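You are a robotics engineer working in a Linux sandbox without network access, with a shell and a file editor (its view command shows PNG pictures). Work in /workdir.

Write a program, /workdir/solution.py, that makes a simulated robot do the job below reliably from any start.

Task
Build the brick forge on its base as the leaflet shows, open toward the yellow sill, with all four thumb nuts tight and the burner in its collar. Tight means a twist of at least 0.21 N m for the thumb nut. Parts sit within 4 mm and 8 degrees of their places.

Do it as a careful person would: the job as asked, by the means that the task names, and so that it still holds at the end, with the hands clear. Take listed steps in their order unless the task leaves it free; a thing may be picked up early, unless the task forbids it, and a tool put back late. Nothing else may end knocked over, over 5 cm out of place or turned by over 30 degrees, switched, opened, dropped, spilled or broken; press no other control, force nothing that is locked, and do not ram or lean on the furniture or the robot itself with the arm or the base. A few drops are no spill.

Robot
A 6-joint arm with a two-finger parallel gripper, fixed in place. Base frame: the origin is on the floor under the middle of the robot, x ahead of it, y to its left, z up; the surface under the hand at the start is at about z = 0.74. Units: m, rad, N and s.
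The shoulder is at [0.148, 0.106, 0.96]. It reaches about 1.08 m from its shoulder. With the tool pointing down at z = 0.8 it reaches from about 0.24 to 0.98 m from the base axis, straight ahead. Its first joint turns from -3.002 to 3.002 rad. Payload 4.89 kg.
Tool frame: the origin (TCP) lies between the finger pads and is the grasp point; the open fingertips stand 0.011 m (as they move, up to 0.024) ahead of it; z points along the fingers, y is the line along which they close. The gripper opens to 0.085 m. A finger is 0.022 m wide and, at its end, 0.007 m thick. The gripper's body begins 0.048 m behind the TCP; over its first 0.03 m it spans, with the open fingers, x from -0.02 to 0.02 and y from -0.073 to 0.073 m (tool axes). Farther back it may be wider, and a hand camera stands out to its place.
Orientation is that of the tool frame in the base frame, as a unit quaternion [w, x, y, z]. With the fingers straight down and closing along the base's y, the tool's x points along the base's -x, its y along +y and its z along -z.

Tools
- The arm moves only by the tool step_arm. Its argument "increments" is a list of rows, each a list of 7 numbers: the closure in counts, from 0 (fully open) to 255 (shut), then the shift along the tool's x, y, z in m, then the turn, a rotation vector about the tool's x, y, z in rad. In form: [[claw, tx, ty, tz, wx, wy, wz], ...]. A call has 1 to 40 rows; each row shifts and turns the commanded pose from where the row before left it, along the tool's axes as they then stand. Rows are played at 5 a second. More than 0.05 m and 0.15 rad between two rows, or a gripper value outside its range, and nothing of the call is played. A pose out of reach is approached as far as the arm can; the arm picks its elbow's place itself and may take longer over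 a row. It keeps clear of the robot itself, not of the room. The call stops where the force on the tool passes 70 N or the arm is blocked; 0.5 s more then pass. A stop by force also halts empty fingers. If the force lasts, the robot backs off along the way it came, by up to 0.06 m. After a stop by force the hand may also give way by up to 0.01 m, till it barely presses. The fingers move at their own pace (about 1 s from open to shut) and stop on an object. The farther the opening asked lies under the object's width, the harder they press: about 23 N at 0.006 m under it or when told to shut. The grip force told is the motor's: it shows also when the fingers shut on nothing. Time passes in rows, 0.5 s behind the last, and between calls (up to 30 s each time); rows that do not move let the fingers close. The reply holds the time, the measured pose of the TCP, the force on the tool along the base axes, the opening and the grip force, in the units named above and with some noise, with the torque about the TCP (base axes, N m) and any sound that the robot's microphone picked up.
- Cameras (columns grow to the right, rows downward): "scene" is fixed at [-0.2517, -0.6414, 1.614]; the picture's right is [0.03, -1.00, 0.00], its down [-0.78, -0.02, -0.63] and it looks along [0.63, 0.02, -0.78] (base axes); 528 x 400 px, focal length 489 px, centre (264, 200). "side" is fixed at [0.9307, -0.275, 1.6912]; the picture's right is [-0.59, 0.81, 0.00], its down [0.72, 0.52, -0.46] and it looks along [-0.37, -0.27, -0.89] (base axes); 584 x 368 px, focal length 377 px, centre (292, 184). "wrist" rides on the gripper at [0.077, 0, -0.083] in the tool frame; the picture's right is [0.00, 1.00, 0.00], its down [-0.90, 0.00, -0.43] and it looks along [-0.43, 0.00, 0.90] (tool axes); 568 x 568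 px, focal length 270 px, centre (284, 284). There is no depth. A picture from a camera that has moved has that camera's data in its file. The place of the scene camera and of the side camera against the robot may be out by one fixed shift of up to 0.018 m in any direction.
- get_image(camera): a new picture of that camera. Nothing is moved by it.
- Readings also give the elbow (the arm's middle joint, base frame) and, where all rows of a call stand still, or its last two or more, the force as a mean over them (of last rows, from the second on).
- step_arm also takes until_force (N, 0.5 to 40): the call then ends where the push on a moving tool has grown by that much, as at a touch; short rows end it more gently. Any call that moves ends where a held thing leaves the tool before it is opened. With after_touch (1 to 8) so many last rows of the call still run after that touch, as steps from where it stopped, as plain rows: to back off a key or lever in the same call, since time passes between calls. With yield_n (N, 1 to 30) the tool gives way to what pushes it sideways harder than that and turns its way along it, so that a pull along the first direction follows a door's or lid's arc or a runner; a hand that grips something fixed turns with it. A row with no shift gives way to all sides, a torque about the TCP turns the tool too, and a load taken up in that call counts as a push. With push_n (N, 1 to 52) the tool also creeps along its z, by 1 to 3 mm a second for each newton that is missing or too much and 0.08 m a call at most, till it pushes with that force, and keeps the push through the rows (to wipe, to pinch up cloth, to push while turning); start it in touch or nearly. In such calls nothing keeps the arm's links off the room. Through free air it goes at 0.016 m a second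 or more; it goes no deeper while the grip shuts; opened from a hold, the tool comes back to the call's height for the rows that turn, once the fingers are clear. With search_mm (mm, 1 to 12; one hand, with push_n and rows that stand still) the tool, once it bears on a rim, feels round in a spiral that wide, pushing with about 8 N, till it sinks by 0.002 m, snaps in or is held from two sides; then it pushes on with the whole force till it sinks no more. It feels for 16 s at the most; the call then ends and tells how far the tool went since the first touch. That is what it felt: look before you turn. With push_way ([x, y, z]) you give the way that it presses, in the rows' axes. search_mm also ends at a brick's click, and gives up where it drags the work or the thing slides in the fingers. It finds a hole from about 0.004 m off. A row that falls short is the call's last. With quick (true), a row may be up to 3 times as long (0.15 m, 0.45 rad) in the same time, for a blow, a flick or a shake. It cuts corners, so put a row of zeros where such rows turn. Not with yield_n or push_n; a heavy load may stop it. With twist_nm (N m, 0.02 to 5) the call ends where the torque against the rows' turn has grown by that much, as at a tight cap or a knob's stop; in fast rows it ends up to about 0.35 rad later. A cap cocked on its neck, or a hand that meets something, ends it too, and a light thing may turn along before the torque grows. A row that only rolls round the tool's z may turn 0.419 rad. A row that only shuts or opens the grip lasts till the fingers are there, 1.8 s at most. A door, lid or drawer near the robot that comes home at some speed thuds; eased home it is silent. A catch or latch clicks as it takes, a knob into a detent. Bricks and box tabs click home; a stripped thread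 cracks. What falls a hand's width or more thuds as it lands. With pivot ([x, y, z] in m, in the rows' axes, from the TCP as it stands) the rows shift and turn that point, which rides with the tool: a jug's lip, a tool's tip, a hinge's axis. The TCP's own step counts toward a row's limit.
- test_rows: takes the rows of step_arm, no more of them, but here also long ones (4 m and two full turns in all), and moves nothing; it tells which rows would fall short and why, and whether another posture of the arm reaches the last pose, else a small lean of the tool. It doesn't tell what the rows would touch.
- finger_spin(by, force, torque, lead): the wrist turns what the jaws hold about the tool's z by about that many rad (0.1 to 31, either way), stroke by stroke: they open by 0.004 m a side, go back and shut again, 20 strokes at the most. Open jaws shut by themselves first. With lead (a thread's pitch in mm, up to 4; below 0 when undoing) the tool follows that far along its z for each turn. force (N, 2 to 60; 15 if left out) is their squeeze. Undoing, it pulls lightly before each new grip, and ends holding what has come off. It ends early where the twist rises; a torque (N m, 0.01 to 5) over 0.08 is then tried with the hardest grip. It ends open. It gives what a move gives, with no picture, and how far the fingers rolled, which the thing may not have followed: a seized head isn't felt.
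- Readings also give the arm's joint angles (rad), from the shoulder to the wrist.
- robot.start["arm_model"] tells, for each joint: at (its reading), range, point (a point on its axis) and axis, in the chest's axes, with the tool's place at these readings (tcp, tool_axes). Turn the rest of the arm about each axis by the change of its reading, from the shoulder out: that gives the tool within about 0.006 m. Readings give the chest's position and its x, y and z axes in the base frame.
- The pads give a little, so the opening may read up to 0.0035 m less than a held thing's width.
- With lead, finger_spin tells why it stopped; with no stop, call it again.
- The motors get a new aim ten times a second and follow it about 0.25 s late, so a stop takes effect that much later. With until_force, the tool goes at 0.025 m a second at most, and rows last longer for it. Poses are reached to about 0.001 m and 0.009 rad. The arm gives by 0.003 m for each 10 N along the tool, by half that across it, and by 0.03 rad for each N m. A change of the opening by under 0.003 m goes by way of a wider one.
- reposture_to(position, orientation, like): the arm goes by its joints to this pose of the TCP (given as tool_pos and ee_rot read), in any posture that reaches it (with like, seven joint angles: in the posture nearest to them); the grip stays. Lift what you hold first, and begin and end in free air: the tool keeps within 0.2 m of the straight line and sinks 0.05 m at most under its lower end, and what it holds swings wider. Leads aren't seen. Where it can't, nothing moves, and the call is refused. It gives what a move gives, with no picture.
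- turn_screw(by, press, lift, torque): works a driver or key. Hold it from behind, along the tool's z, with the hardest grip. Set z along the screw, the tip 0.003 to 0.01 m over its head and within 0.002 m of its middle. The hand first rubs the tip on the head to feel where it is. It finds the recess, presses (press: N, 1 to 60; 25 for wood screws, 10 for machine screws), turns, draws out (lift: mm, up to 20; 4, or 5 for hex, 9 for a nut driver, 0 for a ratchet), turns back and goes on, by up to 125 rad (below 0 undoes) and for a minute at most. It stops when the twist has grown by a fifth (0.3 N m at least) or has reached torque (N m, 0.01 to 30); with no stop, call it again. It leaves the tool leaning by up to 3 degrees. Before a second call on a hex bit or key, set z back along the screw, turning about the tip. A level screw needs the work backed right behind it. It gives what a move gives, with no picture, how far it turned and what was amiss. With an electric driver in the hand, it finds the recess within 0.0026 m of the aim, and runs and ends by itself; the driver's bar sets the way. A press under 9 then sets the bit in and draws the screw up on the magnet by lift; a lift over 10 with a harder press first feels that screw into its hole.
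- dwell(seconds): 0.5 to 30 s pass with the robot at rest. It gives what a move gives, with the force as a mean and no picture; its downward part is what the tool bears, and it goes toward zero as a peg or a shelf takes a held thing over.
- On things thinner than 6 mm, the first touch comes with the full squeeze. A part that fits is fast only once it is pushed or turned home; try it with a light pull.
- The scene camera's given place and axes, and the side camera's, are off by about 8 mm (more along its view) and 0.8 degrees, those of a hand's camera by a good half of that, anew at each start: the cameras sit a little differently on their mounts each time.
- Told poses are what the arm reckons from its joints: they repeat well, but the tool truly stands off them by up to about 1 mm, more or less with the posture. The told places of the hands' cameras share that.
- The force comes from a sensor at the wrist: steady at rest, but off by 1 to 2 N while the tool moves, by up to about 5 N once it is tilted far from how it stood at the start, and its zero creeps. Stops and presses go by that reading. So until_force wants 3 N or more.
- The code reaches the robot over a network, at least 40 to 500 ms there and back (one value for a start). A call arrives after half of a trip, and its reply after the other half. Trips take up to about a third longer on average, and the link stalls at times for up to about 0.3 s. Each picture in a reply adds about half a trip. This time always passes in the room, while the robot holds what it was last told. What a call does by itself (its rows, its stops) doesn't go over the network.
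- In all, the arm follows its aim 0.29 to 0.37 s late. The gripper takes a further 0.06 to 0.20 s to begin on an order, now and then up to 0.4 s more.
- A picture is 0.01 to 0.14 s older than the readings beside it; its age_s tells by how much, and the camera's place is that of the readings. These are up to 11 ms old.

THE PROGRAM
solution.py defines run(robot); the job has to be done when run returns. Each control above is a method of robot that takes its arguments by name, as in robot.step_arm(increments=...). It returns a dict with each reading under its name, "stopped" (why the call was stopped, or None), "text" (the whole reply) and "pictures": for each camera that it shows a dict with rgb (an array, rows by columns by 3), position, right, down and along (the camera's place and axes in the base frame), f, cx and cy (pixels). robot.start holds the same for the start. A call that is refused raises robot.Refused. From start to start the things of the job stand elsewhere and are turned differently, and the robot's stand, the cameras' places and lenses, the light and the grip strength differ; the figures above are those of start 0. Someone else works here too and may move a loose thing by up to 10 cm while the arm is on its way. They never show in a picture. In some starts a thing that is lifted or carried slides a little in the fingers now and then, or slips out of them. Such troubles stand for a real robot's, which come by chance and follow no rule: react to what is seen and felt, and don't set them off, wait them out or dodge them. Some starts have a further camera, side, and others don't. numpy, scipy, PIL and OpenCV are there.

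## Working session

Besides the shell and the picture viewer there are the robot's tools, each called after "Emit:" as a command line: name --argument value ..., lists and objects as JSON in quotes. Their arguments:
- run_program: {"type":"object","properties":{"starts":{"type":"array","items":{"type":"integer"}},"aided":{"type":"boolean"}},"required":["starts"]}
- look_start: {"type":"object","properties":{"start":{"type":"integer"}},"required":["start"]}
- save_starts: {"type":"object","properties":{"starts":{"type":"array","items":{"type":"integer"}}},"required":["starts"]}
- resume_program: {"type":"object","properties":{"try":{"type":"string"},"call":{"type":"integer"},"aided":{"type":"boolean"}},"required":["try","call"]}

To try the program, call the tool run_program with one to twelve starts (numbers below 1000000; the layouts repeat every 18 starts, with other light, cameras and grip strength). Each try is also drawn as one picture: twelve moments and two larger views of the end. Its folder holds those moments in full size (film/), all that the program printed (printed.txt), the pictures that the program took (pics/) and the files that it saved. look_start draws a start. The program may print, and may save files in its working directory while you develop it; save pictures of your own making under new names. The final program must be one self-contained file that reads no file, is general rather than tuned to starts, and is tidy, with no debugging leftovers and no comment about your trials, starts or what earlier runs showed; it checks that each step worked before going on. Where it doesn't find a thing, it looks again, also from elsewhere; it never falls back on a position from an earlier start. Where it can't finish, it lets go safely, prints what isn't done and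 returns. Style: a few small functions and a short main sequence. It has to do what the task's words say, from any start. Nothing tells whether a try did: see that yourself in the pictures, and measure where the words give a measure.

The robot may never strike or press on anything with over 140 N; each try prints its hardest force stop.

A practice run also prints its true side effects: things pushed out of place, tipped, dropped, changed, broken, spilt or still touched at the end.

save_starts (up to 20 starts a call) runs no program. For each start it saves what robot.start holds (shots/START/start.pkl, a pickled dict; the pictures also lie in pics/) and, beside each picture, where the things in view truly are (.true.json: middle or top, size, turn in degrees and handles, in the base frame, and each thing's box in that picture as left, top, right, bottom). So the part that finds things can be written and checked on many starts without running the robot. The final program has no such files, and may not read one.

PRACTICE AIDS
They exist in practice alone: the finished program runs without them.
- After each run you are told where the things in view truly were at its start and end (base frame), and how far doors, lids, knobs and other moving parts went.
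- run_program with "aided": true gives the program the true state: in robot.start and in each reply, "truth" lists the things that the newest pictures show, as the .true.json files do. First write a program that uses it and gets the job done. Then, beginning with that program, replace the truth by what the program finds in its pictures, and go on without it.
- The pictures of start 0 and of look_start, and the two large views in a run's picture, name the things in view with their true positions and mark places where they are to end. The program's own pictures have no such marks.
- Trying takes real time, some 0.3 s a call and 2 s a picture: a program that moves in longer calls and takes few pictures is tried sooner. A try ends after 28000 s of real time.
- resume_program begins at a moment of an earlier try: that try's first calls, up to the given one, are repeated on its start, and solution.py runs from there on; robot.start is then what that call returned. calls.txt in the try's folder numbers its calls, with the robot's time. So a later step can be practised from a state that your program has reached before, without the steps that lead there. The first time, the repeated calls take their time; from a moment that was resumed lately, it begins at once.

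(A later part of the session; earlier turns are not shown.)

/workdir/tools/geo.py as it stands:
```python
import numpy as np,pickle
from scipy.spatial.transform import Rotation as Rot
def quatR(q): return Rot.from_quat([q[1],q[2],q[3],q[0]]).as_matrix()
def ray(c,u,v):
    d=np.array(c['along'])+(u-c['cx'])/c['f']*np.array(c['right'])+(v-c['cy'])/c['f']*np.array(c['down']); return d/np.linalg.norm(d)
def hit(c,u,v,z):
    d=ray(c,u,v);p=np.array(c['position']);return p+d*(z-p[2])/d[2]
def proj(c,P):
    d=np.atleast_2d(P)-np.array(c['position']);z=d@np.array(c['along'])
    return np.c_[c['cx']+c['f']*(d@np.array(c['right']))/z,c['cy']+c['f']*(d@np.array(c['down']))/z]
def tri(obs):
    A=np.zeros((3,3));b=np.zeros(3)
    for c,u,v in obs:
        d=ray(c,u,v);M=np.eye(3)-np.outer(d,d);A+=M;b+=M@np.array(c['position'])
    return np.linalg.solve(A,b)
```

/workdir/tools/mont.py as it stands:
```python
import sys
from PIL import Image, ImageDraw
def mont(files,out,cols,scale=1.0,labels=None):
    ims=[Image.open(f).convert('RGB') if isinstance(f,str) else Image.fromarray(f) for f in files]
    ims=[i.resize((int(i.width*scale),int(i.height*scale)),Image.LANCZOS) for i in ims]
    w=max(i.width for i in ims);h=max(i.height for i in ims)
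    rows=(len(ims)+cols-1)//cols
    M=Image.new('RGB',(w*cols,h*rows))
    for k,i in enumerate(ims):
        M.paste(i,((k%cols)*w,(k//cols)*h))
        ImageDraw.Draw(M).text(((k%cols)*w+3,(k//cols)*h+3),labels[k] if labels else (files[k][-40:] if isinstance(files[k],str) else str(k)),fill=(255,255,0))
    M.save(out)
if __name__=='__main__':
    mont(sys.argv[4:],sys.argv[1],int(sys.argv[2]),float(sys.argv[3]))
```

Emit:
run_program --starts '[0,1,2,3,4,5,6,7,8]' --aided true

```text
start 0: the program ran to its end; ended at 43 s after 23 calls; force stops 0; side effects: none; picture: runs/006_start0/film.png
truly, at the start (base frame, m): forge base middle [0.523, -0.643, 0.816], turned 136.0 degrees; long brick middle [0.769, -0.466, 0.765], turned -45.0 degrees; short brick middle [0.119, -0.941, 0.756], turned 127.0 degrees; short brick middle [0.347, -0.695, 0.764], turned 86.0 degrees; medium brick middle [0.886, -0.423, 0.762], turned -46.0 degrees; medium brick middle [0.742, -0.535, 0.765], turned -44.0 degrees; plain brick middle [0.133, -0.769, 0.761], turned 3.0 degrees; long brick middle [0.725, -0.316, 0.765], turned -50.0 degrees; short brick middle [0.296, -0.559, 0.756], turned 48.0 degrees; short brick middle [0.578, -0.444, 0.765], turned 129.0 degrees; forge roof middle [0.363, -0.915, 0.785], turned -135.0 degrees; gas burner middle [0.211, -0.636, 0.801], turned 51.0 degrees; thumb nut middle [0.445, -0.457, 0.748], turned -46.0 degrees; thumb nut middle [0.733, -0.188, 0.748], turned -23.0 degrees; thumb nut middle [0.585, -0.294, 0.748], turned 7.0 degrees; thumb nut middle [0.514, -0.339, 0.748], turned -165.0 degrees
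truly, at the end (base frame, m): forge base middle [0.523, -0.643, 0.816], turned 136.0 degrees; long brick middle [0.769, -0.466, 0.765], turned -45.0 degrees; short brick middle [0.119, -0.941, 0.756], turned 127.0 degrees; short brick middle [0.347, -0.695, 0.764], turned 86.0 degrees; medium brick middle [0.886, -0.423, 0.762], turned -46.0 degrees; medium brick middle [0.742, -0.535, 0.765], turned -44.0 degrees; plain brick middle [0.133, -0.769, 0.761], turned 3.0 degrees; long brick middle [0.725, -0.316, 0.765], turned -50.0 degrees; short brick middle [0.296, -0.559, 0.756], turned 48.0 degrees; short brick middle [0.578, -0.444, 0.765], turned 129.0 degrees; forge roof middle [0.363, -0.915, 0.785], turned -135.0 degrees; gas burner middle [0.211, -0.636, 0.801], turned 51.0 degrees; thumb nut middle [0.445, -0.457, 0.748], turned -46.0 degrees; thumb nut middle [0.733, -0.188, 0.748], turned -23.0 degrees; thumb nut middle [0.585, -0.294, 0.748], turned 7.0 degrees; thumb nut middle [0.514, -0.339, 0.748], turned -165.0 degrees

start 1: the program ran to its end; ended at 41 s after 23 calls; force stops 0; side effects: none; picture: runs/006_start1/film.png
truly, at the start (base frame, m): forge base middle [0.447, -0.667, 0.816], turned -135.0 degrees; long brick middle [0.733, -0.501, 0.765], turned -45.0 degrees; short brick middle [0.53, -0.781, 0.756], turned 35.0 degrees; short brick middle [0.04, -0.953, 0.756], turned -129.0 degrees; medium brick middle [0.658, -0.619, 0.765], turned -45.0 degrees; medium brick middle [0.706, -0.571, 0.765], turned -44.0 degrees; plain brick middle [0.257, -0.798, 0.765], turned 21.0 degrees; long brick middle [0.772, -0.412, 0.765], turned -45.0 degrees; short brick middle [0.499, -0.374, 0.756], turned 56.0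 degrees; short brick middle [0.585, -0.415, 0.765], turned -128.0 degrees; forge roof middle [0.328, -0.95, 0.785], turned -135.0 degrees; gas burner middle [0.103, -1.017, 0.801], turned 170.0 degrees; thumb nut middle [0.578, -0.306, 0.748], turned -149.0 degrees; thumb nut middle [0.487, -0.505, 0.753], turned -15.0 degrees; thumb nut middle [0.691, -0.223, 0.748], turned 130.0 degrees; thumb nut middle [0.532, -0.206, 0.748], turned -135.0 degrees
truly, at the end (base frame, m): forge base middle [0.447, -0.667, 0.816], turned -135.0 degrees; long brick middle [0.733, -0.501, 0.765], turned -45.0 degrees; short brick middle [0.53, -0.781, 0.756], turned 35.0 degrees; short brick middle [0.04, -0.953, 0.756], turned -129.0 degrees; medium brick middle [0.658, -0.619, 0.765], turned -45.0 degrees; medium brick middle [0.706, -0.571, 0.765], turned -44.0 degrees; plain brick middle [0.257, -0.798, 0.765], turned 21.0 degrees; long brick middle [0.772, -0.412, 0.765], turned -45.0 degrees; short brick middle [0.499, -0.374, 0.756], turned 56.0 degrees; short brick middle [0.585, -0.415, 0.765], turned -128.0 degrees; forge roof middle [0.328, -0.95, 0.785], turned -135.0 degrees; gas burner middle [0.103, -1.017, 0.801], turned 170.0 degrees; thumb nut middle [0.578, -0.306, 0.748], turned -149.0 degrees; thumb nut middle [0.487, -0.505, 0.753], turned -15.0 degrees; thumb nut middle [0.691, -0.223, 0.748], turned 130.0 degrees; thumb nut middle [0.532, -0.206, 0.748], turned -135.0 degrees

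start 2: the program ran to its end; ended at 36 s after 23 calls; force stops 0; side effects: none; picture: runs/006_start2/film.png
truly, at the start (base frame, m): forge base middle [0.463, -0.698, 0.816], turned -136.0 degrees; long brick middle [0.698, -0.466, 0.765], turned -45.0 degrees; short brick middle [0.016, -0.863, 0.762], turned 9.0 degrees; short brick middle [0.164, -0.558, 0.756], turned 168.0 degrees; medium brick middle [0.282, -0.55, 0.756], turned 124.0 degrees; medium brick middle [0.671, -0.535, 0.765], turned -44.0 degrees; plain brick middle [0.08, -0.705, 0.756], turned -136.0 degrees; long brick middle [0.782, -0.475, 0.765], turned -46.0 degrees; short brick middle [0.527, -0.455, 0.765], turned -86.0 degrees; short brick middle [0.446, -0.337, 0.756], turned -105.0 degrees; forge roof middle [0.293, -0.915, 0.785], turned -135.0 degrees; gas burner middle [0.062, -0.955, 0.801], turned 106.0 degrees; thumb nut middle [0.822, -0.385, 0.748], turned 130.0 degrees; thumb nut middle [0.604, -0.358, 0.757], turned 89.0 degrees; thumb nut middle [0.608, -0.262, 0.753], turned -151.0 degrees; thumb nut middle [0.356, -0.452, 0.748], turned -161.0 degrees
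truly, at the end (base frame, m): forge base middle [0.463, -0.698, 0.816], turned -136.0 degrees; long brick middle [0.698, -0.466, 0.765], turned -45.0 degrees; short brick middle [0.016, -0.863, 0.762], turned 9.0 degrees; short brick middle [0.164, -0.558, 0.756], turned 168.0 degrees; medium brick middle [0.282, -0.55, 0.756], turned 124.0 degrees; medium brick middle [0.671, -0.535, 0.765], turned -44.0 degrees; plain brick middle [0.08, -0.705, 0.756], turned -136.0 degrees; long brick middle [0.782, -0.475, 0.765], turned -46.0 degrees; short brick middle [0.527, -0.455, 0.765], turned -86.0 degrees; short brick middle [0.446, -0.337, 0.756], turned -105.0 degrees; forge roof middle [0.293, -0.915, 0.785], turned -135.0 degrees; gas burner middle [0.062, -0.955, 0.801], turned 106.0 degrees; thumb nut middle [0.822, -0.385, 0.748], turned 130.0 degrees; thumb nut middle [0.604, -0.358, 0.757], turned 89.0 degrees; thumb nut middle [0.608, -0.262, 0.753], turned -151.0 degrees; thumb nut middle [0.356, -0.452, 0.748], turned -161.0 degrees

start 3: the program ran to its end; ended at 40 s after 23 calls; force stops 0; side effects: none; picture: runs/006_start3/film.png
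truly, at the start (base frame, m): forge base middle [0.62, -0.065, 0.816], turned -95.0 degrees; long brick middle [0.723, 0.264, 0.765], turned 0.0 degrees; short brick middle [0.584, -0.318, 0.765], turned 0.0 degrees; short brick middle [0.594, -0.392, 0.765], turned 177.0 degrees; medium brick middle [0.787, 0.068, 0.763], turned 103.0 degrees; medium brick middle [0.753, 0.196, 0.765], turned 1.0 degrees; plain brick middle [0.57, -0.542, 0.761], turned -135.0 degrees; long brick middle [0.763, 0.357, 0.765], turned 173.0 degrees; short brick middle [0.567, 0.187, 0.765], turned 72.0 degrees; short brick middle [0.506, 0.408, 0.756], turned -170.0 degrees; forge roof middle [0.751, -0.36, 0.785], turned -91.0 degrees; gas burner middle [0.458, -0.232, 0.801], turned 76.0 degrees; thumb nut middle [0.642, 0.196, 0.757], turned 135.0 degrees; thumb nut middle [0.474, 0.04, 0.748], turned 164.0 degrees; thumb nut middle [0.641, 0.108, 0.757], turned 142.0 degrees; thumb nut middle [0.475, 0.204, 0.748], turned -130.0 degrees
truly, at the end (base frame, m): forge base middle [0.62, -0.065, 0.816], turned -95.0 degrees; long brick middle [0.723, 0.264, 0.765], turned 0.0 degrees; short brick middle [0.584, -0.318, 0.765], turned 0.0 degrees; short brick middle [0.594, -0.392, 0.765], turned 177.0 degrees; medium brick middle [0.787, 0.068, 0.763], turned 103.0 degrees; medium brick middle [0.753, 0.196, 0.765], turned 1.0 degrees; plain brick middle [0.57, -0.542, 0.761], turned -135.0 degrees; long brick middle [0.763, 0.357, 0.765], turned 173.0 degrees; short brick middle [0.567, 0.187, 0.765], turned 72.0 degrees; short brick middle [0.506, 0.408, 0.756], turned -170.0 degrees; forge roof middle [0.751, -0.36, 0.785], turned -91.0 degrees; gas burner middle [0.458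, -0.232, 0.801], turned 76.0 degrees; thumb nut middle [0.642, 0.196, 0.757], turned 135.0 degrees; thumb nut middle [0.474, 0.04, 0.748], turned 164.0 degrees; thumb nut middle [0.641, 0.108, 0.757], turned 142.0 degrees; thumb nut middle [0.475, 0.204, 0.748], turned -130.0 degrees

start 4: the program ran to its end; ended at 36 s after 23 calls; force stops 0; side effects: none; picture: runs/006_start4/film.png
truly, at the start (base frame, m): forge base middle [0.42, -0.555, 0.816], turned -132.0 degrees; long brick middle [0.698, -0.395, 0.765], turned -45.0 degrees; short brick middle [0.161, -0.499, 0.756], turned -114.0 degrees; short brick middle [0.194, -0.719, 0.765], turned -12.0 degrees; medium brick middle [0.623, -0.513, 0.765], turned -45.0 degrees; medium brick middle [0.671, -0.465, 0.765], turned -44.0 degrees; plain brick middle [0.007, -0.794, 0.762], turned -153.0 degrees; long brick middle [0.746, -0.347, 0.765], turned -45.0 degrees; short brick middle [0.505, -0.395, 0.765], turned -44.0 degrees; short brick middle [0.553, -0.347, 0.765], turned -46.0 degrees; forge roof middle [0.293, -0.844, 0.785], turned -135.0 degrees; gas burner middle [0.01, -0.649, 0.801], turned -13.0 degrees; thumb nut middle [0.481, -0.114, 0.748], turned -33.0 degrees; thumb nut middle [0.661, -0.22, 0.757], turned 20.0 degrees; thumb nut middle [0.312, -0.306, 0.748], turned 92.0 degrees; thumb nut middle [0.519, -0.231, 0.748], turned -33.0 degrees
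truly, at the end (base frame, m): forge base middle [0.42, -0.555, 0.816], turned -132.0 degrees; long brick middle [0.698, -0.395, 0.765], turned -45.0 degrees; short brick middle [0.161, -0.499, 0.756], turned -114.0 degrees; short brick middle [0.194, -0.719, 0.765], turned -12.0 degrees; medium brick middle [0.623, -0.513, 0.765], turned -45.0 degrees; medium brick middle [0.671, -0.465, 0.765], turned -44.0 degrees; plain brick middle [0.007, -0.794, 0.762], turned -153.0 degrees; long brick middle [0.746, -0.347, 0.765], turned -45.0 degrees; short brick middle [0.505, -0.395, 0.765], turned -44.0 degrees; short brick middle [0.553, -0.347, 0.765], turned -46.0 degrees; forge roof middle [0.293, -0.844, 0.785], turned -135.0 degrees; gas burner middle [0.01, -0.649, 0.801], turned -13.0 degrees; thumb nut middle [0.481, -0.114, 0.748], turned -33.0 degrees; thumb nut middle [0.661, -0.22, 0.757], turned 20.0 degrees; thumb nut middle [0.312, -0.306, 0.748], turned 92.0 degrees; thumb nut middle [0.519, -0.231, 0.748], turned -33.0 degrees

start 5: the program ran to its end; ended at 37 s after 23 calls; force stops 0; side effects: none; picture: runs/006_start5/film.png
truly, at the start (base frame, m): forge base middle [0.472, -0.484, 0.816], turned -136.0 degrees; long brick middle [0.769, -0.325, 0.765], turned -45.0 degrees; short brick middle [0.316, -0.364, 0.756], turned 50.0 degrees; short brick middle [0.156, -0.549, 0.756], turned -112.0 degrees; medium brick middle [0.686, -0.489, 0.764], turned -133.0 degrees; medium brick middle [0.742, -0.394, 0.765], turned -44.0 degrees; plain brick middle [0.083, -0.786, 0.756], turned -41.0 degrees; long brick middle [0.576, -0.203, 0.763], turned 144.0 degrees; short brick middle [0.576, -0.324, 0.765], turned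 -44.0 degrees; short brick middle [0.441, -0.246, 0.756], turned -142.0 degrees; forge roof middle [0.363, -0.774, 0.785], turned -135.0 degrees; gas burner middle [0.261, -0.729, 0.81], turned 150.0 degrees; thumb nut middle [0.658, -0.41, 0.757], turned 86.0 degrees; thumb nut middle [0.924, -0.245, 0.748], turned 135.0 degrees; thumb nut middle [0.496, -0.269, 0.748], turned -42.0 degrees; thumb nut middle [0.843, -0.197, 0.748], turned -58.0 degrees
truly, at the end (base frame, m): forge base middle [0.472, -0.484, 0.816], turned -136.0 degrees; long brick middle [0.769, -0.325, 0.765], turned -45.0 degrees; short brick middle [0.316, -0.364, 0.756], turned 50.0 degrees; short brick middle [0.156, -0.549, 0.756], turned -112.0 degrees; medium brick middle [0.686, -0.489, 0.764], turned -133.0 degrees; medium brick middle [0.742, -0.394, 0.765], turned -44.0 degrees; plain brick middle [0.083, -0.786, 0.756], turned -41.0 degrees; long brick middle [0.576, -0.203, 0.763], turned 144.0 degrees; short brick middle [0.576, -0.324, 0.765], turned -44.0 degrees; short brick middle [0.441, -0.246, 0.756], turned -142.0 degrees; forge roof middle [0.363, -0.774, 0.785], turned -135.0 degrees; gas burner middle [0.261, -0.729, 0.81], turned 150.0 degrees; thumb nut middle [0.658, -0.41, 0.757], turned 86.0 degrees; thumb nut middle [0.924, -0.245, 0.748], turned 135.0 degrees; thumb nut middle [0.496, -0.269, 0.748], turned -42.0 degrees; thumb nut middle [0.843, -0.197, 0.748], turned -58.0 degrees

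start 6: the program ran to its end; ended at 45 s after 23 calls; force stops 0; side effects: none; picture: runs/006_start6/film.png
truly, at the start (base frame, m): forge base middle [0.505, -0.588, 0.816], turned 48.0 degrees; long brick middle [0.804, -0.431, 0.765], turned -45.0 degrees; short brick middle [0.306, -0.62, 0.763], turned -55.0 degrees; short brick middle [0.333, -0.471, 0.756], turned 83.0 degrees; medium brick middle [0.729, -0.548, 0.765], turned -45.0 degrees; medium brick middle [0.777, -0.5, 0.765], turned -44.0 degrees; plain brick middle [0.103, -0.815, 0.762], turned -139.0 degrees; long brick middle [0.731, -0.163, 0.756], turned 135.0 degrees; short brick middle [0.522, -0.235, 0.756], turned 20.0 degrees; short brick middle [0.605, -0.452, 0.765], turned 116.0 degrees; forge roof middle [0.377, -0.88, 0.785], turned -141.0 degrees; gas burner middle [0.367, -0.688, 0.81], turned 139.0 degrees; thumb nut middle [0.88, -0.385, 0.757], turned -142.0 degrees; thumb nut middle [0.754, -0.305, 0.757], turned 165.0 degrees; thumb nut middle [0.649, -0.18, 0.748], turned -6.0 degrees; thumb nut middle [0.925, -0.356, 0.748], turned 59.0 degrees
truly, at the end (base frame, m): forge base middle [0.505, -0.588, 0.816], turned 48.0 degrees; long brick middle [0.804, -0.431, 0.765], turned -45.0 degrees; short brick middle [0.306, -0.62, 0.763], turned -55.0 degrees; short brick middle [0.333, -0.471, 0.756], turned 83.0 degrees; medium brick middle [0.729, -0.548, 0.765], turned -45.0 degrees; medium brick middle [0.777, -0.5, 0.765], turned -44.0 degrees; plain brick middle [0.103, -0.815, 0.762], turned -139.0 degrees; long brick middle [0.731, -0.163, 0.756], turned 135.0 degrees; short brick middle [0.522, -0.235, 0.756], turned 20.0 degrees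; short brick middle [0.605, -0.452, 0.765], turned 116.0 degrees; forge roof middle [0.377, -0.88, 0.785], turned -141.0 degrees; gas burner middle [0.367, -0.688, 0.81], turned 139.0 degrees; thumb nut middle [0.88, -0.385, 0.757], turned -142.0 degrees; thumb nut middle [0.754, -0.305, 0.757], turned 165.0 degrees; thumb nut middle [0.649, -0.18, 0.748], turned -6.0 degrees; thumb nut middle [0.925, -0.356, 0.748], turned 59.0 degrees

start 7: the program ran to its end; ended at 41 s after 23 calls; force stops 0; side effects: none; picture: runs/006_start7/film.png
truly, at the start (base frame, m): forge base middle [0.547, -0.619, 0.816], turned -130.0 degrees; long brick middle [0.804, -0.431, 0.765], turned -45.0 degrees; short brick middle [0.219, -0.665, 0.761], turned 121.0 degrees; short brick middle [0.281, -0.549, 0.756], turned -134.0 degrees; medium brick middle [0.729, -0.548, 0.765], turned -45.0 degrees; medium brick middle [0.777, -0.5, 0.765], turned -44.0 degrees; plain brick middle [0.148, -0.767, 0.762], turned -6.0 degrees; long brick middle [0.928, -0.434, 0.765], turned 134.0 degrees; short brick middle [0.506, -0.296, 0.756], turned -112.0 degrees; short brick middle [0.631, -0.393, 0.765], turned 70.0 degrees; forge roof middle [0.399, -0.88, 0.785], turned -135.0 degrees; gas burner middle [0.228, -0.875, 0.81], turned 55.0 degrees; thumb nut middle [0.617, -0.277, 0.748], turned 137.0 degrees; thumb nut middle [0.603, -0.116, 0.748], turned -137.0 degrees; thumb nut middle [0.853, -0.276, 0.748], turned -132.0 degrees; thumb nut middle [0.399, -0.504, 0.748], turned -169.0 degrees
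truly, at the end (base frame, m): forge base middle [0.547, -0.619, 0.816], turned -130.0 degrees; long brick middle [0.804, -0.431, 0.765], turned -45.0 degrees; short brick middle [0.219, -0.665, 0.761], turned 121.0 degrees; short brick middle [0.281, -0.549, 0.756], turned -134.0 degrees; medium brick middle [0.729, -0.548, 0.765], turned -45.0 degrees; medium brick middle [0.777, -0.5, 0.765], turned -44.0 degrees; plain brick middle [0.148, -0.767, 0.762], turned -6.0 degrees; long brick middle [0.928, -0.434, 0.765], turned 134.0 degrees; short brick middle [0.506, -0.296, 0.756], turned -112.0 degrees; short brick middle [0.631, -0.393, 0.765], turned 70.0 degrees; forge roof middle [0.399, -0.88, 0.785], turned -135.0 degrees; gas burner middle [0.228, -0.875, 0.81], turned 55.0 degrees; thumb nut middle [0.617, -0.277, 0.748], turned 137.0 degrees; thumb nut middle [0.603, -0.116, 0.748], turned -137.0 degrees; thumb nut middle [0.853, -0.276, 0.748], turned -132.0 degrees; thumb nut middle [0.399, -0.504, 0.748], turned -169.0 degrees

start 8: the program ran to its end; ended at 37 s after 23 calls; force stops 0; side effects: none; picture: runs/006_start8/film.png
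truly, at the start (base frame, m): forge base middle [0.638, -0.005, 0.816], turned -90.0 degrees; long brick middle [0.723, 0.314, 0.765], turned 0.0 degrees; short brick middle [0.557, -0.501, 0.756], turned 16.0 degrees; short brick middle [0.498, -0.171, 0.762], turned 9.0 degrees; medium brick middle [0.753, 0.178, 0.765], turned 0.0 degrees; medium brick middle [0.753, 0.246, 0.765], turned 1.0 degrees; plain brick middle [0.789, -0.054, 0.756], turned -94.0 degrees; long brick middle [0.75, 0.385, 0.765], turned -8.0 degrees; short brick middle [0.474, 0.306, 0.756], turned -100.0 degrees; short brick middle [0.46, 0.14, 0.756], turned -170.0 degrees; forge roof middle [0.754, -0.29, 0.785], turned -90.0 degrees; gas burner middle [0.44, -0.326, 0.801], turned 149.0 degrees; thumb nut middle [0.461, 0.074, 0.748], turned 56.0 degrees; thumb nut middle [0.608, 0.2, 0.757], turned 151.0 degrees; thumb nut middle [0.496, 0.429, 0.748], turned 72.0 degrees; thumb nut middle [0.422, 0.202, 0.748], turned -103.0 degrees
truly, at the end (base frame, m): forge base middle [0.638, -0.005, 0.816], turned -90.0 degrees; long brick middle [0.723, 0.314, 0.765], turned 0.0 degrees; short brick middle [0.557, -0.501, 0.756], turned 16.0 degrees; short brick middle [0.498, -0.171, 0.762], turned 9.0 degrees; medium brick middle [0.753, 0.178, 0.765], turned 0.0 degrees; medium brick middle [0.753, 0.246, 0.765], turned 1.0 degrees; plain brick middle [0.789, -0.054, 0.756], turned -94.0 degrees; long brick middle [0.75, 0.385, 0.765], turned -8.0 degrees; short brick middle [0.474, 0.306, 0.756], turned -100.0 degrees; short brick middle [0.46, 0.14, 0.756], turned -170.0 degrees; forge roof middle [0.754, -0.29, 0.785], turned -90.0 degrees; gas burner middle [0.44, -0.326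, 0.801], turned 149.0 degrees; thumb nut middle [0.461, 0.074, 0.748], turned 56.0 degrees; thumb nut middle [0.608, 0.2, 0.757], turned 151.0 degrees; thumb nut middle [0.496, 0.429, 0.748], turned 72.0 degrees; thumb nut middle [0.422, 0.202, 0.748], turned -103.0 degrees
```

Emit:
run_program --starts '[9,10,11,12,13,14,15,16,17]' --aided true

```text
start 9: the program ran to its end; ended at 46 s after 23 calls; force stops 0; side effects: none; picture: runs/007_start9/film.png
truly, at the start (base frame, m): forge base middle [0.473, -0.611, 0.816], turned -135.0 degrees; long brick middle [0.774, -0.431, 0.765], turned 137.0 degrees; short brick middle [0.328, -0.505, 0.756], turned 174.0 degrees; short brick middle [-0.011, -0.805, 0.756], turned 63.0 degrees; medium brick middle [0.658, -0.548, 0.765], turned -45.0 degrees; medium brick middle [0.706, -0.5, 0.765], turned -44.0 degrees; plain brick middle [0.216, -0.744, 0.765], turned -139.0 degrees; long brick middle [0.841, -0.398, 0.765], turned -36.0 degrees; short brick middle [0.577, -0.417, 0.765], turned 20.0 degrees; short brick middle [0.489, -0.196, 0.756], turned -132.0 degrees; forge roof middle [0.336, -0.855, 0.785], turned -134.0 degrees; gas burner middle [0.121, -0.912, 0.801], turned -121.0 degrees; thumb nut middle [0.365, -0.395, 0.748], turned -135.0 degrees; thumb nut middle [0.738, -0.228, 0.748], turned -169.0 degrees; thumb nut middle [0.523, -0.373, 0.757], turned -34.0 degrees; thumb nut middle [0.439, -0.433, 0.748], turned 147.0 degrees
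truly, at the end (base frame, m): forge base middle [0.473, -0.611, 0.816], turned -135.0 degrees; long brick middle [0.774, -0.431, 0.765], turned 137.0 degrees; short brick middle [0.328, -0.505, 0.756], turned 174.0 degrees; short brick middle [-0.011, -0.805, 0.756], turned 63.0 degrees; medium brick middle [0.658, -0.548, 0.765], turned -45.0 degrees; medium brick middle [0.706, -0.5, 0.765], turned -44.0 degrees; plain brick middle [0.216, -0.744, 0.765], turned -139.0 degrees; long brick middle [0.841, -0.398, 0.765], turned -36.0 degrees; short brick middle [0.577, -0.417, 0.765], turned 20.0 degrees; short brick middle [0.489, -0.196, 0.756], turned -132.0 degrees; forge roof middle [0.336, -0.855, 0.785], turned -134.0 degrees; gas burner middle [0.121, -0.912, 0.801], turned -121.0 degrees; thumb nut middle [0.365, -0.395, 0.748], turned -135.0 degrees; thumb nut middle [0.738, -0.228, 0.748], turned -169.0 degrees; thumb nut middle [0.523, -0.373, 0.757], turned -34.0 degrees; thumb nut middle [0.439, -0.433, 0.748], turned 147.0 degrees

start 10: the program ran to its end; ended at 34 s after 23 calls; force stops 0; side effects: none; picture: runs/007_start10/film.png
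truly, at the start (base frame, m): forge base middle [0.503, -0.579, 0.816], turned -130.0 degrees; long brick middle [0.769, -0.395, 0.765], turned -45.0 degrees; short brick middle [0.123, -0.747, 0.764], turned -85.0 degrees; short brick middle [0.263, -0.72, 0.765], turned 20.0 degrees; medium brick middle [0.694, -0.513, 0.765], turned -45.0 degrees; medium brick middle [0.742, -0.465, 0.765], turned -44.0 degrees; plain brick middle [0.237, -0.548, 0.756], turned -169.0 degrees; long brick middle [0.902, -0.395, 0.765], turned 125.0 degrees; short brick middle [0.599, -0.36, 0.765], turned 42.0 degrees; short brick middle [0.505, -0.23, 0.756], turned -74.0 degrees; forge roof middle [0.363, -0.844, 0.785], turned -135.0 degrees; gas burner middle [0.174, -0.895, 0.801], turned 96.0 degrees; thumb nut middle [0.662, -0.12, 0.748], turned 32.0 degrees; thumb nut middle [0.62, -0.18, 0.748], turned 151.0 degrees; thumb nut middle [0.453, -0.348, 0.748], turned 149.0 degrees; thumb nut middle [0.784, -0.195, 0.748], turned -166.0 degrees
truly, at the end (base frame, m): forge base middle [0.503, -0.579, 0.816], turned -130.0 degrees; long brick middle [0.769, -0.395, 0.765], turned -45.0 degrees; short brick middle [0.123, -0.747, 0.764], turned -85.0 degrees; short brick middle [0.263, -0.72, 0.765], turned 20.0 degrees; medium brick middle [0.694, -0.513, 0.765], turned -45.0 degrees; medium brick middle [0.742, -0.465, 0.765], turned -44.0 degrees; plain brick middle [0.237, -0.548, 0.756], turned -169.0 degrees; long brick middle [0.902, -0.395, 0.765], turned 125.0 degrees; short brick middle [0.599, -0.36, 0.765], turned 42.0 degrees; short brick middle [0.505, -0.23, 0.756], turned -74.0 degrees; forge roof middle [0.363, -0.844, 0.785], turned -135.0 degrees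; gas burner middle [0.174, -0.895, 0.801], turned 96.0 degrees; thumb nut middle [0.662, -0.12, 0.748], turned 32.0 degrees; thumb nut middle [0.62, -0.18, 0.748], turned 151.0 degrees; thumb nut middle [0.453, -0.348, 0.748], turned 149.0 degrees; thumb nut middle [0.784, -0.195, 0.748], turned -166.0 degrees

start 11: the program ran to its end; ended at 33 s after 23 calls; force stops 0; side effects: none; picture: runs/007_start11/film.png
truly, at the start (base frame, m): forge base middle [0.677, -0.114, 0.816], turned -91.0 degrees; long brick middle [0.723, 0.214, 0.765], turned 0.0 degrees; short brick middle [0.616, -0.353, 0.765], turned 7.0 degrees; short brick middle [0.488, -0.158, 0.756], turned 106.0 degrees; medium brick middle [0.753, 0.078, 0.765], turned 0.0 degrees; medium brick middle [0.753, 0.146, 0.765], turned 1.0 degrees; plain brick middle [0.68, -0.602, 0.756], turned -147.0 degrees; long brick middle [0.723, 0.282, 0.765], turned 0.0 degrees; short brick middle [0.493, -0.021, 0.756], turned 93.0 degrees; short brick middle [0.492, 0.164, 0.762], turned 20.0 degrees; forge roof middle [0.754, -0.39, 0.785], turned -90.0 degrees; gas burner middle [0.65, -0.283, 0.81], turned -8.0 degrees; thumb nut middle [0.611, 0.117, 0.757], turned 57.0 degrees; thumb nut middle [0.396, 0.237, 0.748], turned 47.0 degrees; thumb nut middle [0.609, 0.357, 0.748], turned -19.0 degrees; thumb nut middle [0.744, 0.365, 0.748], turned 109.0 degrees
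truly, at the end (base frame, m): forge base middle [0.677, -0.114, 0.816], turned -91.0 degrees; long brick middle [0.723, 0.214, 0.765], turned 0.0 degrees; short brick middle [0.616, -0.353, 0.765], turned 7.0 degrees; short brick middle [0.488, -0.158, 0.756], turned 106.0 degrees; medium brick middle [0.753, 0.078, 0.765], turned 0.0 degrees; medium brick middle [0.753, 0.146, 0.765], turned 1.0 degrees; plain brick middle [0.68, -0.602, 0.756], turned -147.0 degrees; long brick middle [0.723, 0.282, 0.765], turned 0.0 degrees; short brick middle [0.493, -0.021, 0.756], turned 93.0 degrees; short brick middle [0.492, 0.164, 0.762], turned 20.0 degrees; forge roof middle [0.754, -0.39, 0.785], turned -90.0 degrees; gas burner middle [0.65, -0.283, 0.81], turned -8.0 degrees; thumb nut middle [0.611, 0.117, 0.757], turned 57.0 degrees; thumb nut middle [0.396, 0.237, 0.748], turned 47.0 degrees; thumb nut middle [0.609, 0.357, 0.748], turned -19.0 degrees; thumb nut middle [0.744, 0.365, 0.748], turned 109.0 degrees

start 12: the program ran to its end; ended at 39 s after 23 calls; force stops 0; side effects: none; picture: runs/007_start12/film.png
truly, at the start (base frame, m): forge base middle [0.478, -0.643, 0.816], turned -133.0 degrees; long brick middle [0.769, -0.466, 0.765], turned -45.0 degrees; short brick middle [0.106, -0.947, 0.756], turned -56.0 degrees; short brick middle [0.247, -0.606, 0.756], turned 33.0 degrees; medium brick middle [0.694, -0.583, 0.765], turned -45.0 degrees; medium brick middle [0.635, -0.269, 0.762], turned 80.0 degrees; plain brick middle [0.224, -0.764, 0.765], turned -177.0 degrees; long brick middle [0.853, -0.456, 0.765], turned -48.0 degrees; short brick middle [0.576, -0.465, 0.765], turned -44.0 degrees; short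 brick middle [0.647, -0.442, 0.765], turned -52.0 degrees; forge roof middle [0.363, -0.915, 0.785], turned -135.0 degrees; gas burner middle [0.236, -0.901, 0.81], turned 53.0 degrees; thumb nut middle [0.508, -0.401, 0.748], turned 90.0 degrees; thumb nut middle [0.449, -0.481, 0.748], turned 113.0 degrees; thumb nut middle [0.758, -0.302, 0.753], turned -36.0 degrees; thumb nut middle [0.476, -0.268, 0.748], turned -133.0 degrees
truly, at the end (base frame, m): forge base middle [0.478, -0.643, 0.816], turned -133.0 degrees; long brick middle [0.769, -0.466, 0.765], turned -45.0 degrees; short brick middle [0.106, -0.947, 0.756], turned -56.0 degrees; short brick middle [0.247, -0.606, 0.756], turned 33.0 degrees; medium brick middle [0.694, -0.583, 0.765], turned -45.0 degrees; medium brick middle [0.635, -0.269, 0.762], turned 80.0 degrees; plain brick middle [0.224, -0.764, 0.765], turned -177.0 degrees; long brick middle [0.853, -0.456, 0.765], turned -48.0 degrees; short brick middle [0.576, -0.465, 0.765], turned -44.0 degrees; short brick middle [0.647, -0.442, 0.765], turned -52.0 degrees; forge roof middle [0.363, -0.915, 0.785], turned -135.0 degrees; gas burner middle [0.236, -0.901, 0.81], turned 53.0 degrees; thumb nut middle [0.508, -0.401, 0.748], turned 90.0 degrees; thumb nut middle [0.449, -0.481, 0.748], turned 113.0 degrees; thumb nut middle [0.758, -0.302, 0.753], turned -36.0 degrees; thumb nut middle [0.476, -0.268, 0.748], turned -133.0 degrees

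start 13: the program ran to its end; ended at 34 s after 23 calls; force stops 0; side effects: none; picture: runs/007_start13/film.png
truly, at the start (base frame, m): forge base middle [0.444, -0.643, 0.816], turned 122.0 degrees; long brick middle [0.698, -0.466, 0.765], turned -45.0 degrees; short brick middle [0.168, -0.734, 0.765], turned 157.0 degrees; short brick middle [0.015, -0.902, 0.756], turned 136.0 degrees; medium brick middle [0.623, -0.583, 0.765], turned -45.0 degrees; medium brick middle [0.671, -0.535, 0.765], turned -44.0 degrees; plain brick middle [0.081, -0.782, 0.764], turned 117.0 degrees; long brick middle [0.764, -0.45, 0.765], turned 131.0 degrees; short brick middle [0.436, -0.393, 0.761], turned 152.0 degrees; short brick middle [0.553, -0.417, 0.765], turned -46.0 degrees; forge roof middle [0.293, -0.915, 0.785], turned -135.0 degrees; gas burner middle [0.22, -0.605, 0.801], turned -96.0 degrees; thumb nut middle [0.565, -0.182, 0.748], turned -84.0 degrees; thumb nut middle [0.534, -0.299, 0.748], turned -73.0 degrees; thumb nut middle [0.595, -0.274, 0.752], turned 68.0 degrees; thumb nut middle [0.812, -0.362, 0.748], turned 135.0 degrees
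truly, at the end (base frame, m): forge base middle [0.444, -0.643, 0.816], turned 122.0 degrees; long brick middle [0.698, -0.466, 0.765], turned -45.0 degrees; short brick middle [0.168, -0.734, 0.765], turned 157.0 degrees; short brick middle [0.015, -0.902, 0.756], turned 136.0 degrees; medium brick middle [0.623, -0.583, 0.765], turned -45.0 degrees; medium brick middle [0.671, -0.535, 0.765], turned -44.0 degrees; plain brick middle [0.081, -0.782, 0.764], turned 117.0 degrees; long brick middle [0.764, -0.45, 0.765], turned 131.0 degrees; short brick middle [0.436, -0.393, 0.761], turned 152.0 degrees; short brick middle [0.553, -0.417, 0.765], turned -46.0 degrees; forge roof middle [0.293, -0.915, 0.785], turned -135.0 degrees; gas burner middle [0.22, -0.605, 0.801], turned -96.0 degrees; thumb nut middle [0.565, -0.182, 0.748], turned -84.0 degrees; thumb nut middle [0.534, -0.299, 0.748], turned -73.0 degrees; thumb nut middle [0.595, -0.274, 0.752], turned 68.0 degrees; thumb nut middle [0.812, -0.362, 0.748], turned 135.0 degrees

start 14: the program ran to its end; ended at 45 s after 23 calls; force stops 0; side effects: none; picture: runs/007_start14/film.png
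truly, at the start (base frame, m): forge base middle [0.485, -0.557, 0.816], turned -139.0 degrees; long brick middle [0.733, -0.36, 0.765], turned -45.0 degrees; short brick middle [0.188, -0.498, 0.756], turned 107.0 degrees; short brick middle [0.263, -0.395, 0.756], turned 1.0 degrees; medium brick middle [0.658, -0.477, 0.765], turned -45.0 degrees; medium brick middle [0.741, -0.463, 0.765], turned 126.0 degrees; plain brick middle [0.234, -0.692, 0.765], turned 49.0 degrees; long brick middle [0.725, -0.21, 0.765], turned -39.0 degrees; short brick middle [0.54, -0.359, 0.765], turned -44.0 degrees; short brick middle [0.385, -0.297, 0.756], turned -103.0 degrees; forge roof middle [0.328, -0.809, 0.785], turned -135.0 degrees; gas burner middle [0.081, -0.842, 0.755], turned 125.0 degrees; thumb nut middle [0.581, -0.042, 0.748], turned 174.0 degrees; thumb nut middle [0.583, -0.159, 0.748], turned 17.0 degrees; thumb nut middle [0.433, -0.201, 0.748], turned 104.0 degrees; thumb nut middle [0.616, -0.209, 0.757], turned -46.0 degrees
truly, at the end (base frame, m): forge base middle [0.485, -0.557, 0.816], turned -139.0 degrees; long brick middle [0.733, -0.36, 0.765], turned -45.0 degrees; short brick middle [0.188, -0.498, 0.756], turned 107.0 degrees; short brick middle [0.263, -0.395, 0.756], turned 1.0 degrees; medium brick middle [0.658, -0.477, 0.765], turned -45.0 degrees; medium brick middle [0.741, -0.463, 0.765], turned 126.0 degrees; plain brick middle [0.234, -0.692, 0.765], turned 49.0 degrees; long brick middle [0.725, -0.21, 0.765], turned -39.0 degrees; short brick middle [0.54, -0.359, 0.765], turned -44.0 degrees; short brick middle [0.385, -0.297, 0.756], turned -103.0 degrees; forge roof middle [0.328, -0.809, 0.785], turned -135.0 degrees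; gas burner middle [0.081, -0.842, 0.755], turned 125.0 degrees; thumb nut middle [0.581, -0.042, 0.748], turned 174.0 degrees; thumb nut middle [0.583, -0.159, 0.748], turned 17.0 degrees; thumb nut middle [0.433, -0.201, 0.748], turned 104.0 degrees; thumb nut middle [0.616, -0.209, 0.757], turned -46.0 degrees

start 15: the program ran to its end; ended at 35 s after 23 calls; force stops 0; side effects: none; picture: runs/007_start15/film.png
truly, at the start (base frame, m): forge base middle [0.377, -0.596, 0.816], turned -135.0 degrees; long brick middle [0.663, -0.431, 0.765], turned -45.0 degrees; short brick middle [-0.071, -0.852, 0.756], turned -173.0 degrees; short brick middle [0.001, -0.768, 0.762], turned 137.0 degrees; medium brick middle [0.573, -0.634, 0.762], turned 44.0 degrees; medium brick middle [0.636, -0.5, 0.765], turned -44.0 degrees; plain brick middle [0.147, -0.757, 0.765], turned 0.0 degrees; long brick middle [0.711, -0.383, 0.765], turned -45.0 degrees; short brick middle [0.489, -0.46, 0.765], turned -89.0 degrees; short brick middle [0.227, -0.449, 0.756], turned 138.0 degrees; forge roof middle [0.257, -0.88, 0.785], turned -135.0 degrees; gas burner middle [0.114, -0.876, 0.81], turned 139.0 degrees; thumb nut middle [0.673, -0.252, 0.748], turned -6.0 degrees; thumb nut middle [0.64, -0.16, 0.748], turned -22.0 degrees; thumb nut middle [0.413, -0.154, 0.748], turned 89.0 degrees; thumb nut middle [0.537, -0.386, 0.757], turned 174.0 degrees
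truly, at the end (base frame, m): forge base middle [0.377, -0.596, 0.816], turned -135.0 degrees; long brick middle [0.663, -0.431, 0.765], turned -45.0 degrees; short brick middle [-0.071, -0.852, 0.756], turned -173.0 degrees; short brick middle [0.001, -0.768, 0.762], turned 137.0 degrees; medium brick middle [0.573, -0.634, 0.762], turned 44.0 degrees; medium brick middle [0.636, -0.5, 0.765], turned -44.0 degrees; plain brick middle [0.147, -0.757, 0.765], turned 0.0 degrees; long brick middle [0.711, -0.383, 0.765], turned -45.0 degrees; short brick middle [0.489, -0.46, 0.765], turned -89.0 degrees; short brick middle [0.227, -0.449, 0.756], turned 138.0 degrees; forge roof middle [0.257, -0.88, 0.785], turned -135.0 degrees; gas burner middle [0.114, -0.876, 0.81], turned 139.0 degrees; thumb nut middle [0.673, -0.252, 0.748], turned -6.0 degrees; thumb nut middle [0.64, -0.16, 0.748], turned -22.0 degrees; thumb nut middle [0.413, -0.154, 0.748], turned 89.0 degrees; thumb nut middle [0.537, -0.386, 0.757], turned 174.0 degrees

start 16: the program ran to its end; ended at 33 s after 23 calls; force stops 0; side effects: none; picture: runs/007_start16/film.png
truly, at the start (base frame, m): forge base middle [0.451, -0.542, 0.816], turned -134.0 degrees; long brick middle [0.851, -0.361, 0.765], turned 134.0 degrees; short brick middle [0.201, -0.744, 0.765], turned 172.0 degrees; short brick middle [0.246, -0.615, 0.765], turned 179.0 degrees; medium brick middle [0.636, -0.479, 0.765], turned 151.0 degrees; medium brick middle [0.68, -0.373, 0.765], turned 132.0 degrees; plain brick middle [0.097, -0.675, 0.762], turned -166.0 degrees; long brick middle [0.875, -0.308, 0.756], turned 136.0 degrees; short brick middle [0.793, -0.444, 0.765], turned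 -142.0 degrees; short brick middle [0.472, -0.08, 0.756], turned -41.0 degrees; forge roof middle [0.328, -0.809, 0.785], turned -135.0 degrees; gas burner middle [0.276, -0.482, 0.801], turned -142.0 degrees; thumb nut middle [0.737, -0.284, 0.757], turned -58.0 degrees; thumb nut middle [0.735, -0.144, 0.748], turned 84.0 degrees; thumb nut middle [0.654, -0.248, 0.757], turned 34.0 degrees; thumb nut middle [0.369, -0.346, 0.748], turned -65.0 degrees
truly, at the end (base frame, m): forge base middle [0.451, -0.542, 0.816], turned -134.0 degrees; long brick middle [0.851, -0.361, 0.765], turned 134.0 degrees; short brick middle [0.201, -0.744, 0.765], turned 172.0 degrees; short brick middle [0.246, -0.615, 0.765], turned 179.0 degrees; medium brick middle [0.636, -0.479, 0.765], turned 151.0 degrees; medium brick middle [0.68, -0.373, 0.765], turned 132.0 degrees; plain brick middle [0.097, -0.675, 0.762], turned -166.0 degrees; long brick middle [0.875, -0.308, 0.756], turned 136.0 degrees; short brick middle [0.793, -0.444, 0.765], turned -142.0 degrees; short brick middle [0.472, -0.08, 0.756], turned -41.0 degrees; forge roof middle [0.328, -0.809, 0.785], turned -135.0 degrees; gas burner middle [0.276, -0.482, 0.801], turned -142.0 degrees; thumb nut middle [0.737, -0.284, 0.757], turned -58.0 degrees; thumb nut middle [0.735, -0.144, 0.748], turned 84.0 degrees; thumb nut middle [0.654, -0.248, 0.757], turned 34.0 degrees; thumb nut middle [0.369, -0.346, 0.748], turned -65.0 degrees

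start 17: the program ran to its end; ended at 37 s after 23 calls; force stops 0; side effects: none; picture: runs/007_start17/film.png
truly, at the start (base frame, m): forge base middle [0.639, -0.056, 0.816], turned -85.0 degrees; long brick middle [0.685, 0.398, 0.756], turned -177.0 degrees; short brick middle [0.62, -0.32, 0.765], turned 119.0 degrees; short brick middle [0.484, -0.286, 0.761], turned 161.0 degrees; medium brick middle [0.753, 0.128, 0.765], turned 0.0 degrees; medium brick middle [0.7, 0.227, 0.765], turned 3.0 degrees; plain brick middle [0.591, -0.533, 0.756], turned -2.0 degrees; long brick middle [0.723, 0.332, 0.765], turned 0.0 degrees; short brick middle [0.44, -0.059, 0.756], turned -116.0 degrees; short brick middle [0.442, 0.095, 0.756], turned -25.0 degrees; forge roof middle [0.754, -0.34, 0.785], turned -90.0 degrees; gas burner middle [0.462, -0.433, 0.757], turned 90.0 degrees; thumb nut middle [0.446, 0.368, 0.748], turned 92.0 degrees; thumb nut middle [0.559, 0.191, 0.757], turned -32.0 degrees; thumb nut middle [0.466, 0.174, 0.748], turned -24.0 degrees; thumb nut middle [0.784, 0.005, 0.748], turned -98.0 degrees
truly, at the end (base frame, m): forge base middle [0.639, -0.056, 0.816], turned -85.0 degrees; long brick middle [0.685, 0.398, 0.756], turned -177.0 degrees; short brick middle [0.62, -0.32, 0.765], turned 119.0 degrees; short brick middle [0.484, -0.286, 0.761], turned 161.0 degrees; medium brick middle [0.753, 0.128, 0.765], turned 0.0 degrees; medium brick middle [0.7, 0.227, 0.765], turned 3.0 degrees; plain brick middle [0.591, -0.533, 0.756], turned -2.0 degrees; long brick middle [0.723, 0.332, 0.765], turned 0.0 degrees; short brick middle [0.44, -0.059, 0.756], turned -116.0 degrees; short brick middle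 [0.442, 0.095, 0.756], turned -25.0 degrees; forge roof middle [0.754, -0.34, 0.785], turned -90.0 degrees; gas burner middle [0.462, -0.433, 0.757], turned 90.0 degrees; thumb nut middle [0.446, 0.368, 0.748], turned 92.0 degrees; thumb nut middle [0.559, 0.191, 0.757], turned -32.0 degrees; thumb nut middle [0.466, 0.174, 0.748], turned -24.0 degrees; thumb nut middle [0.784, 0.005, 0.748], turned -98.0 degrees
```

```bash
cd /workdir
python3 tools/mont.py v/a.png 4 0.75 $(for n in first sur0 sur1 sur2 sur3 sur4 sur5 cal0 cal1 cal2 cal3; do echo runs/006_start1/$n.png; done)
```

```text
(no output)
```

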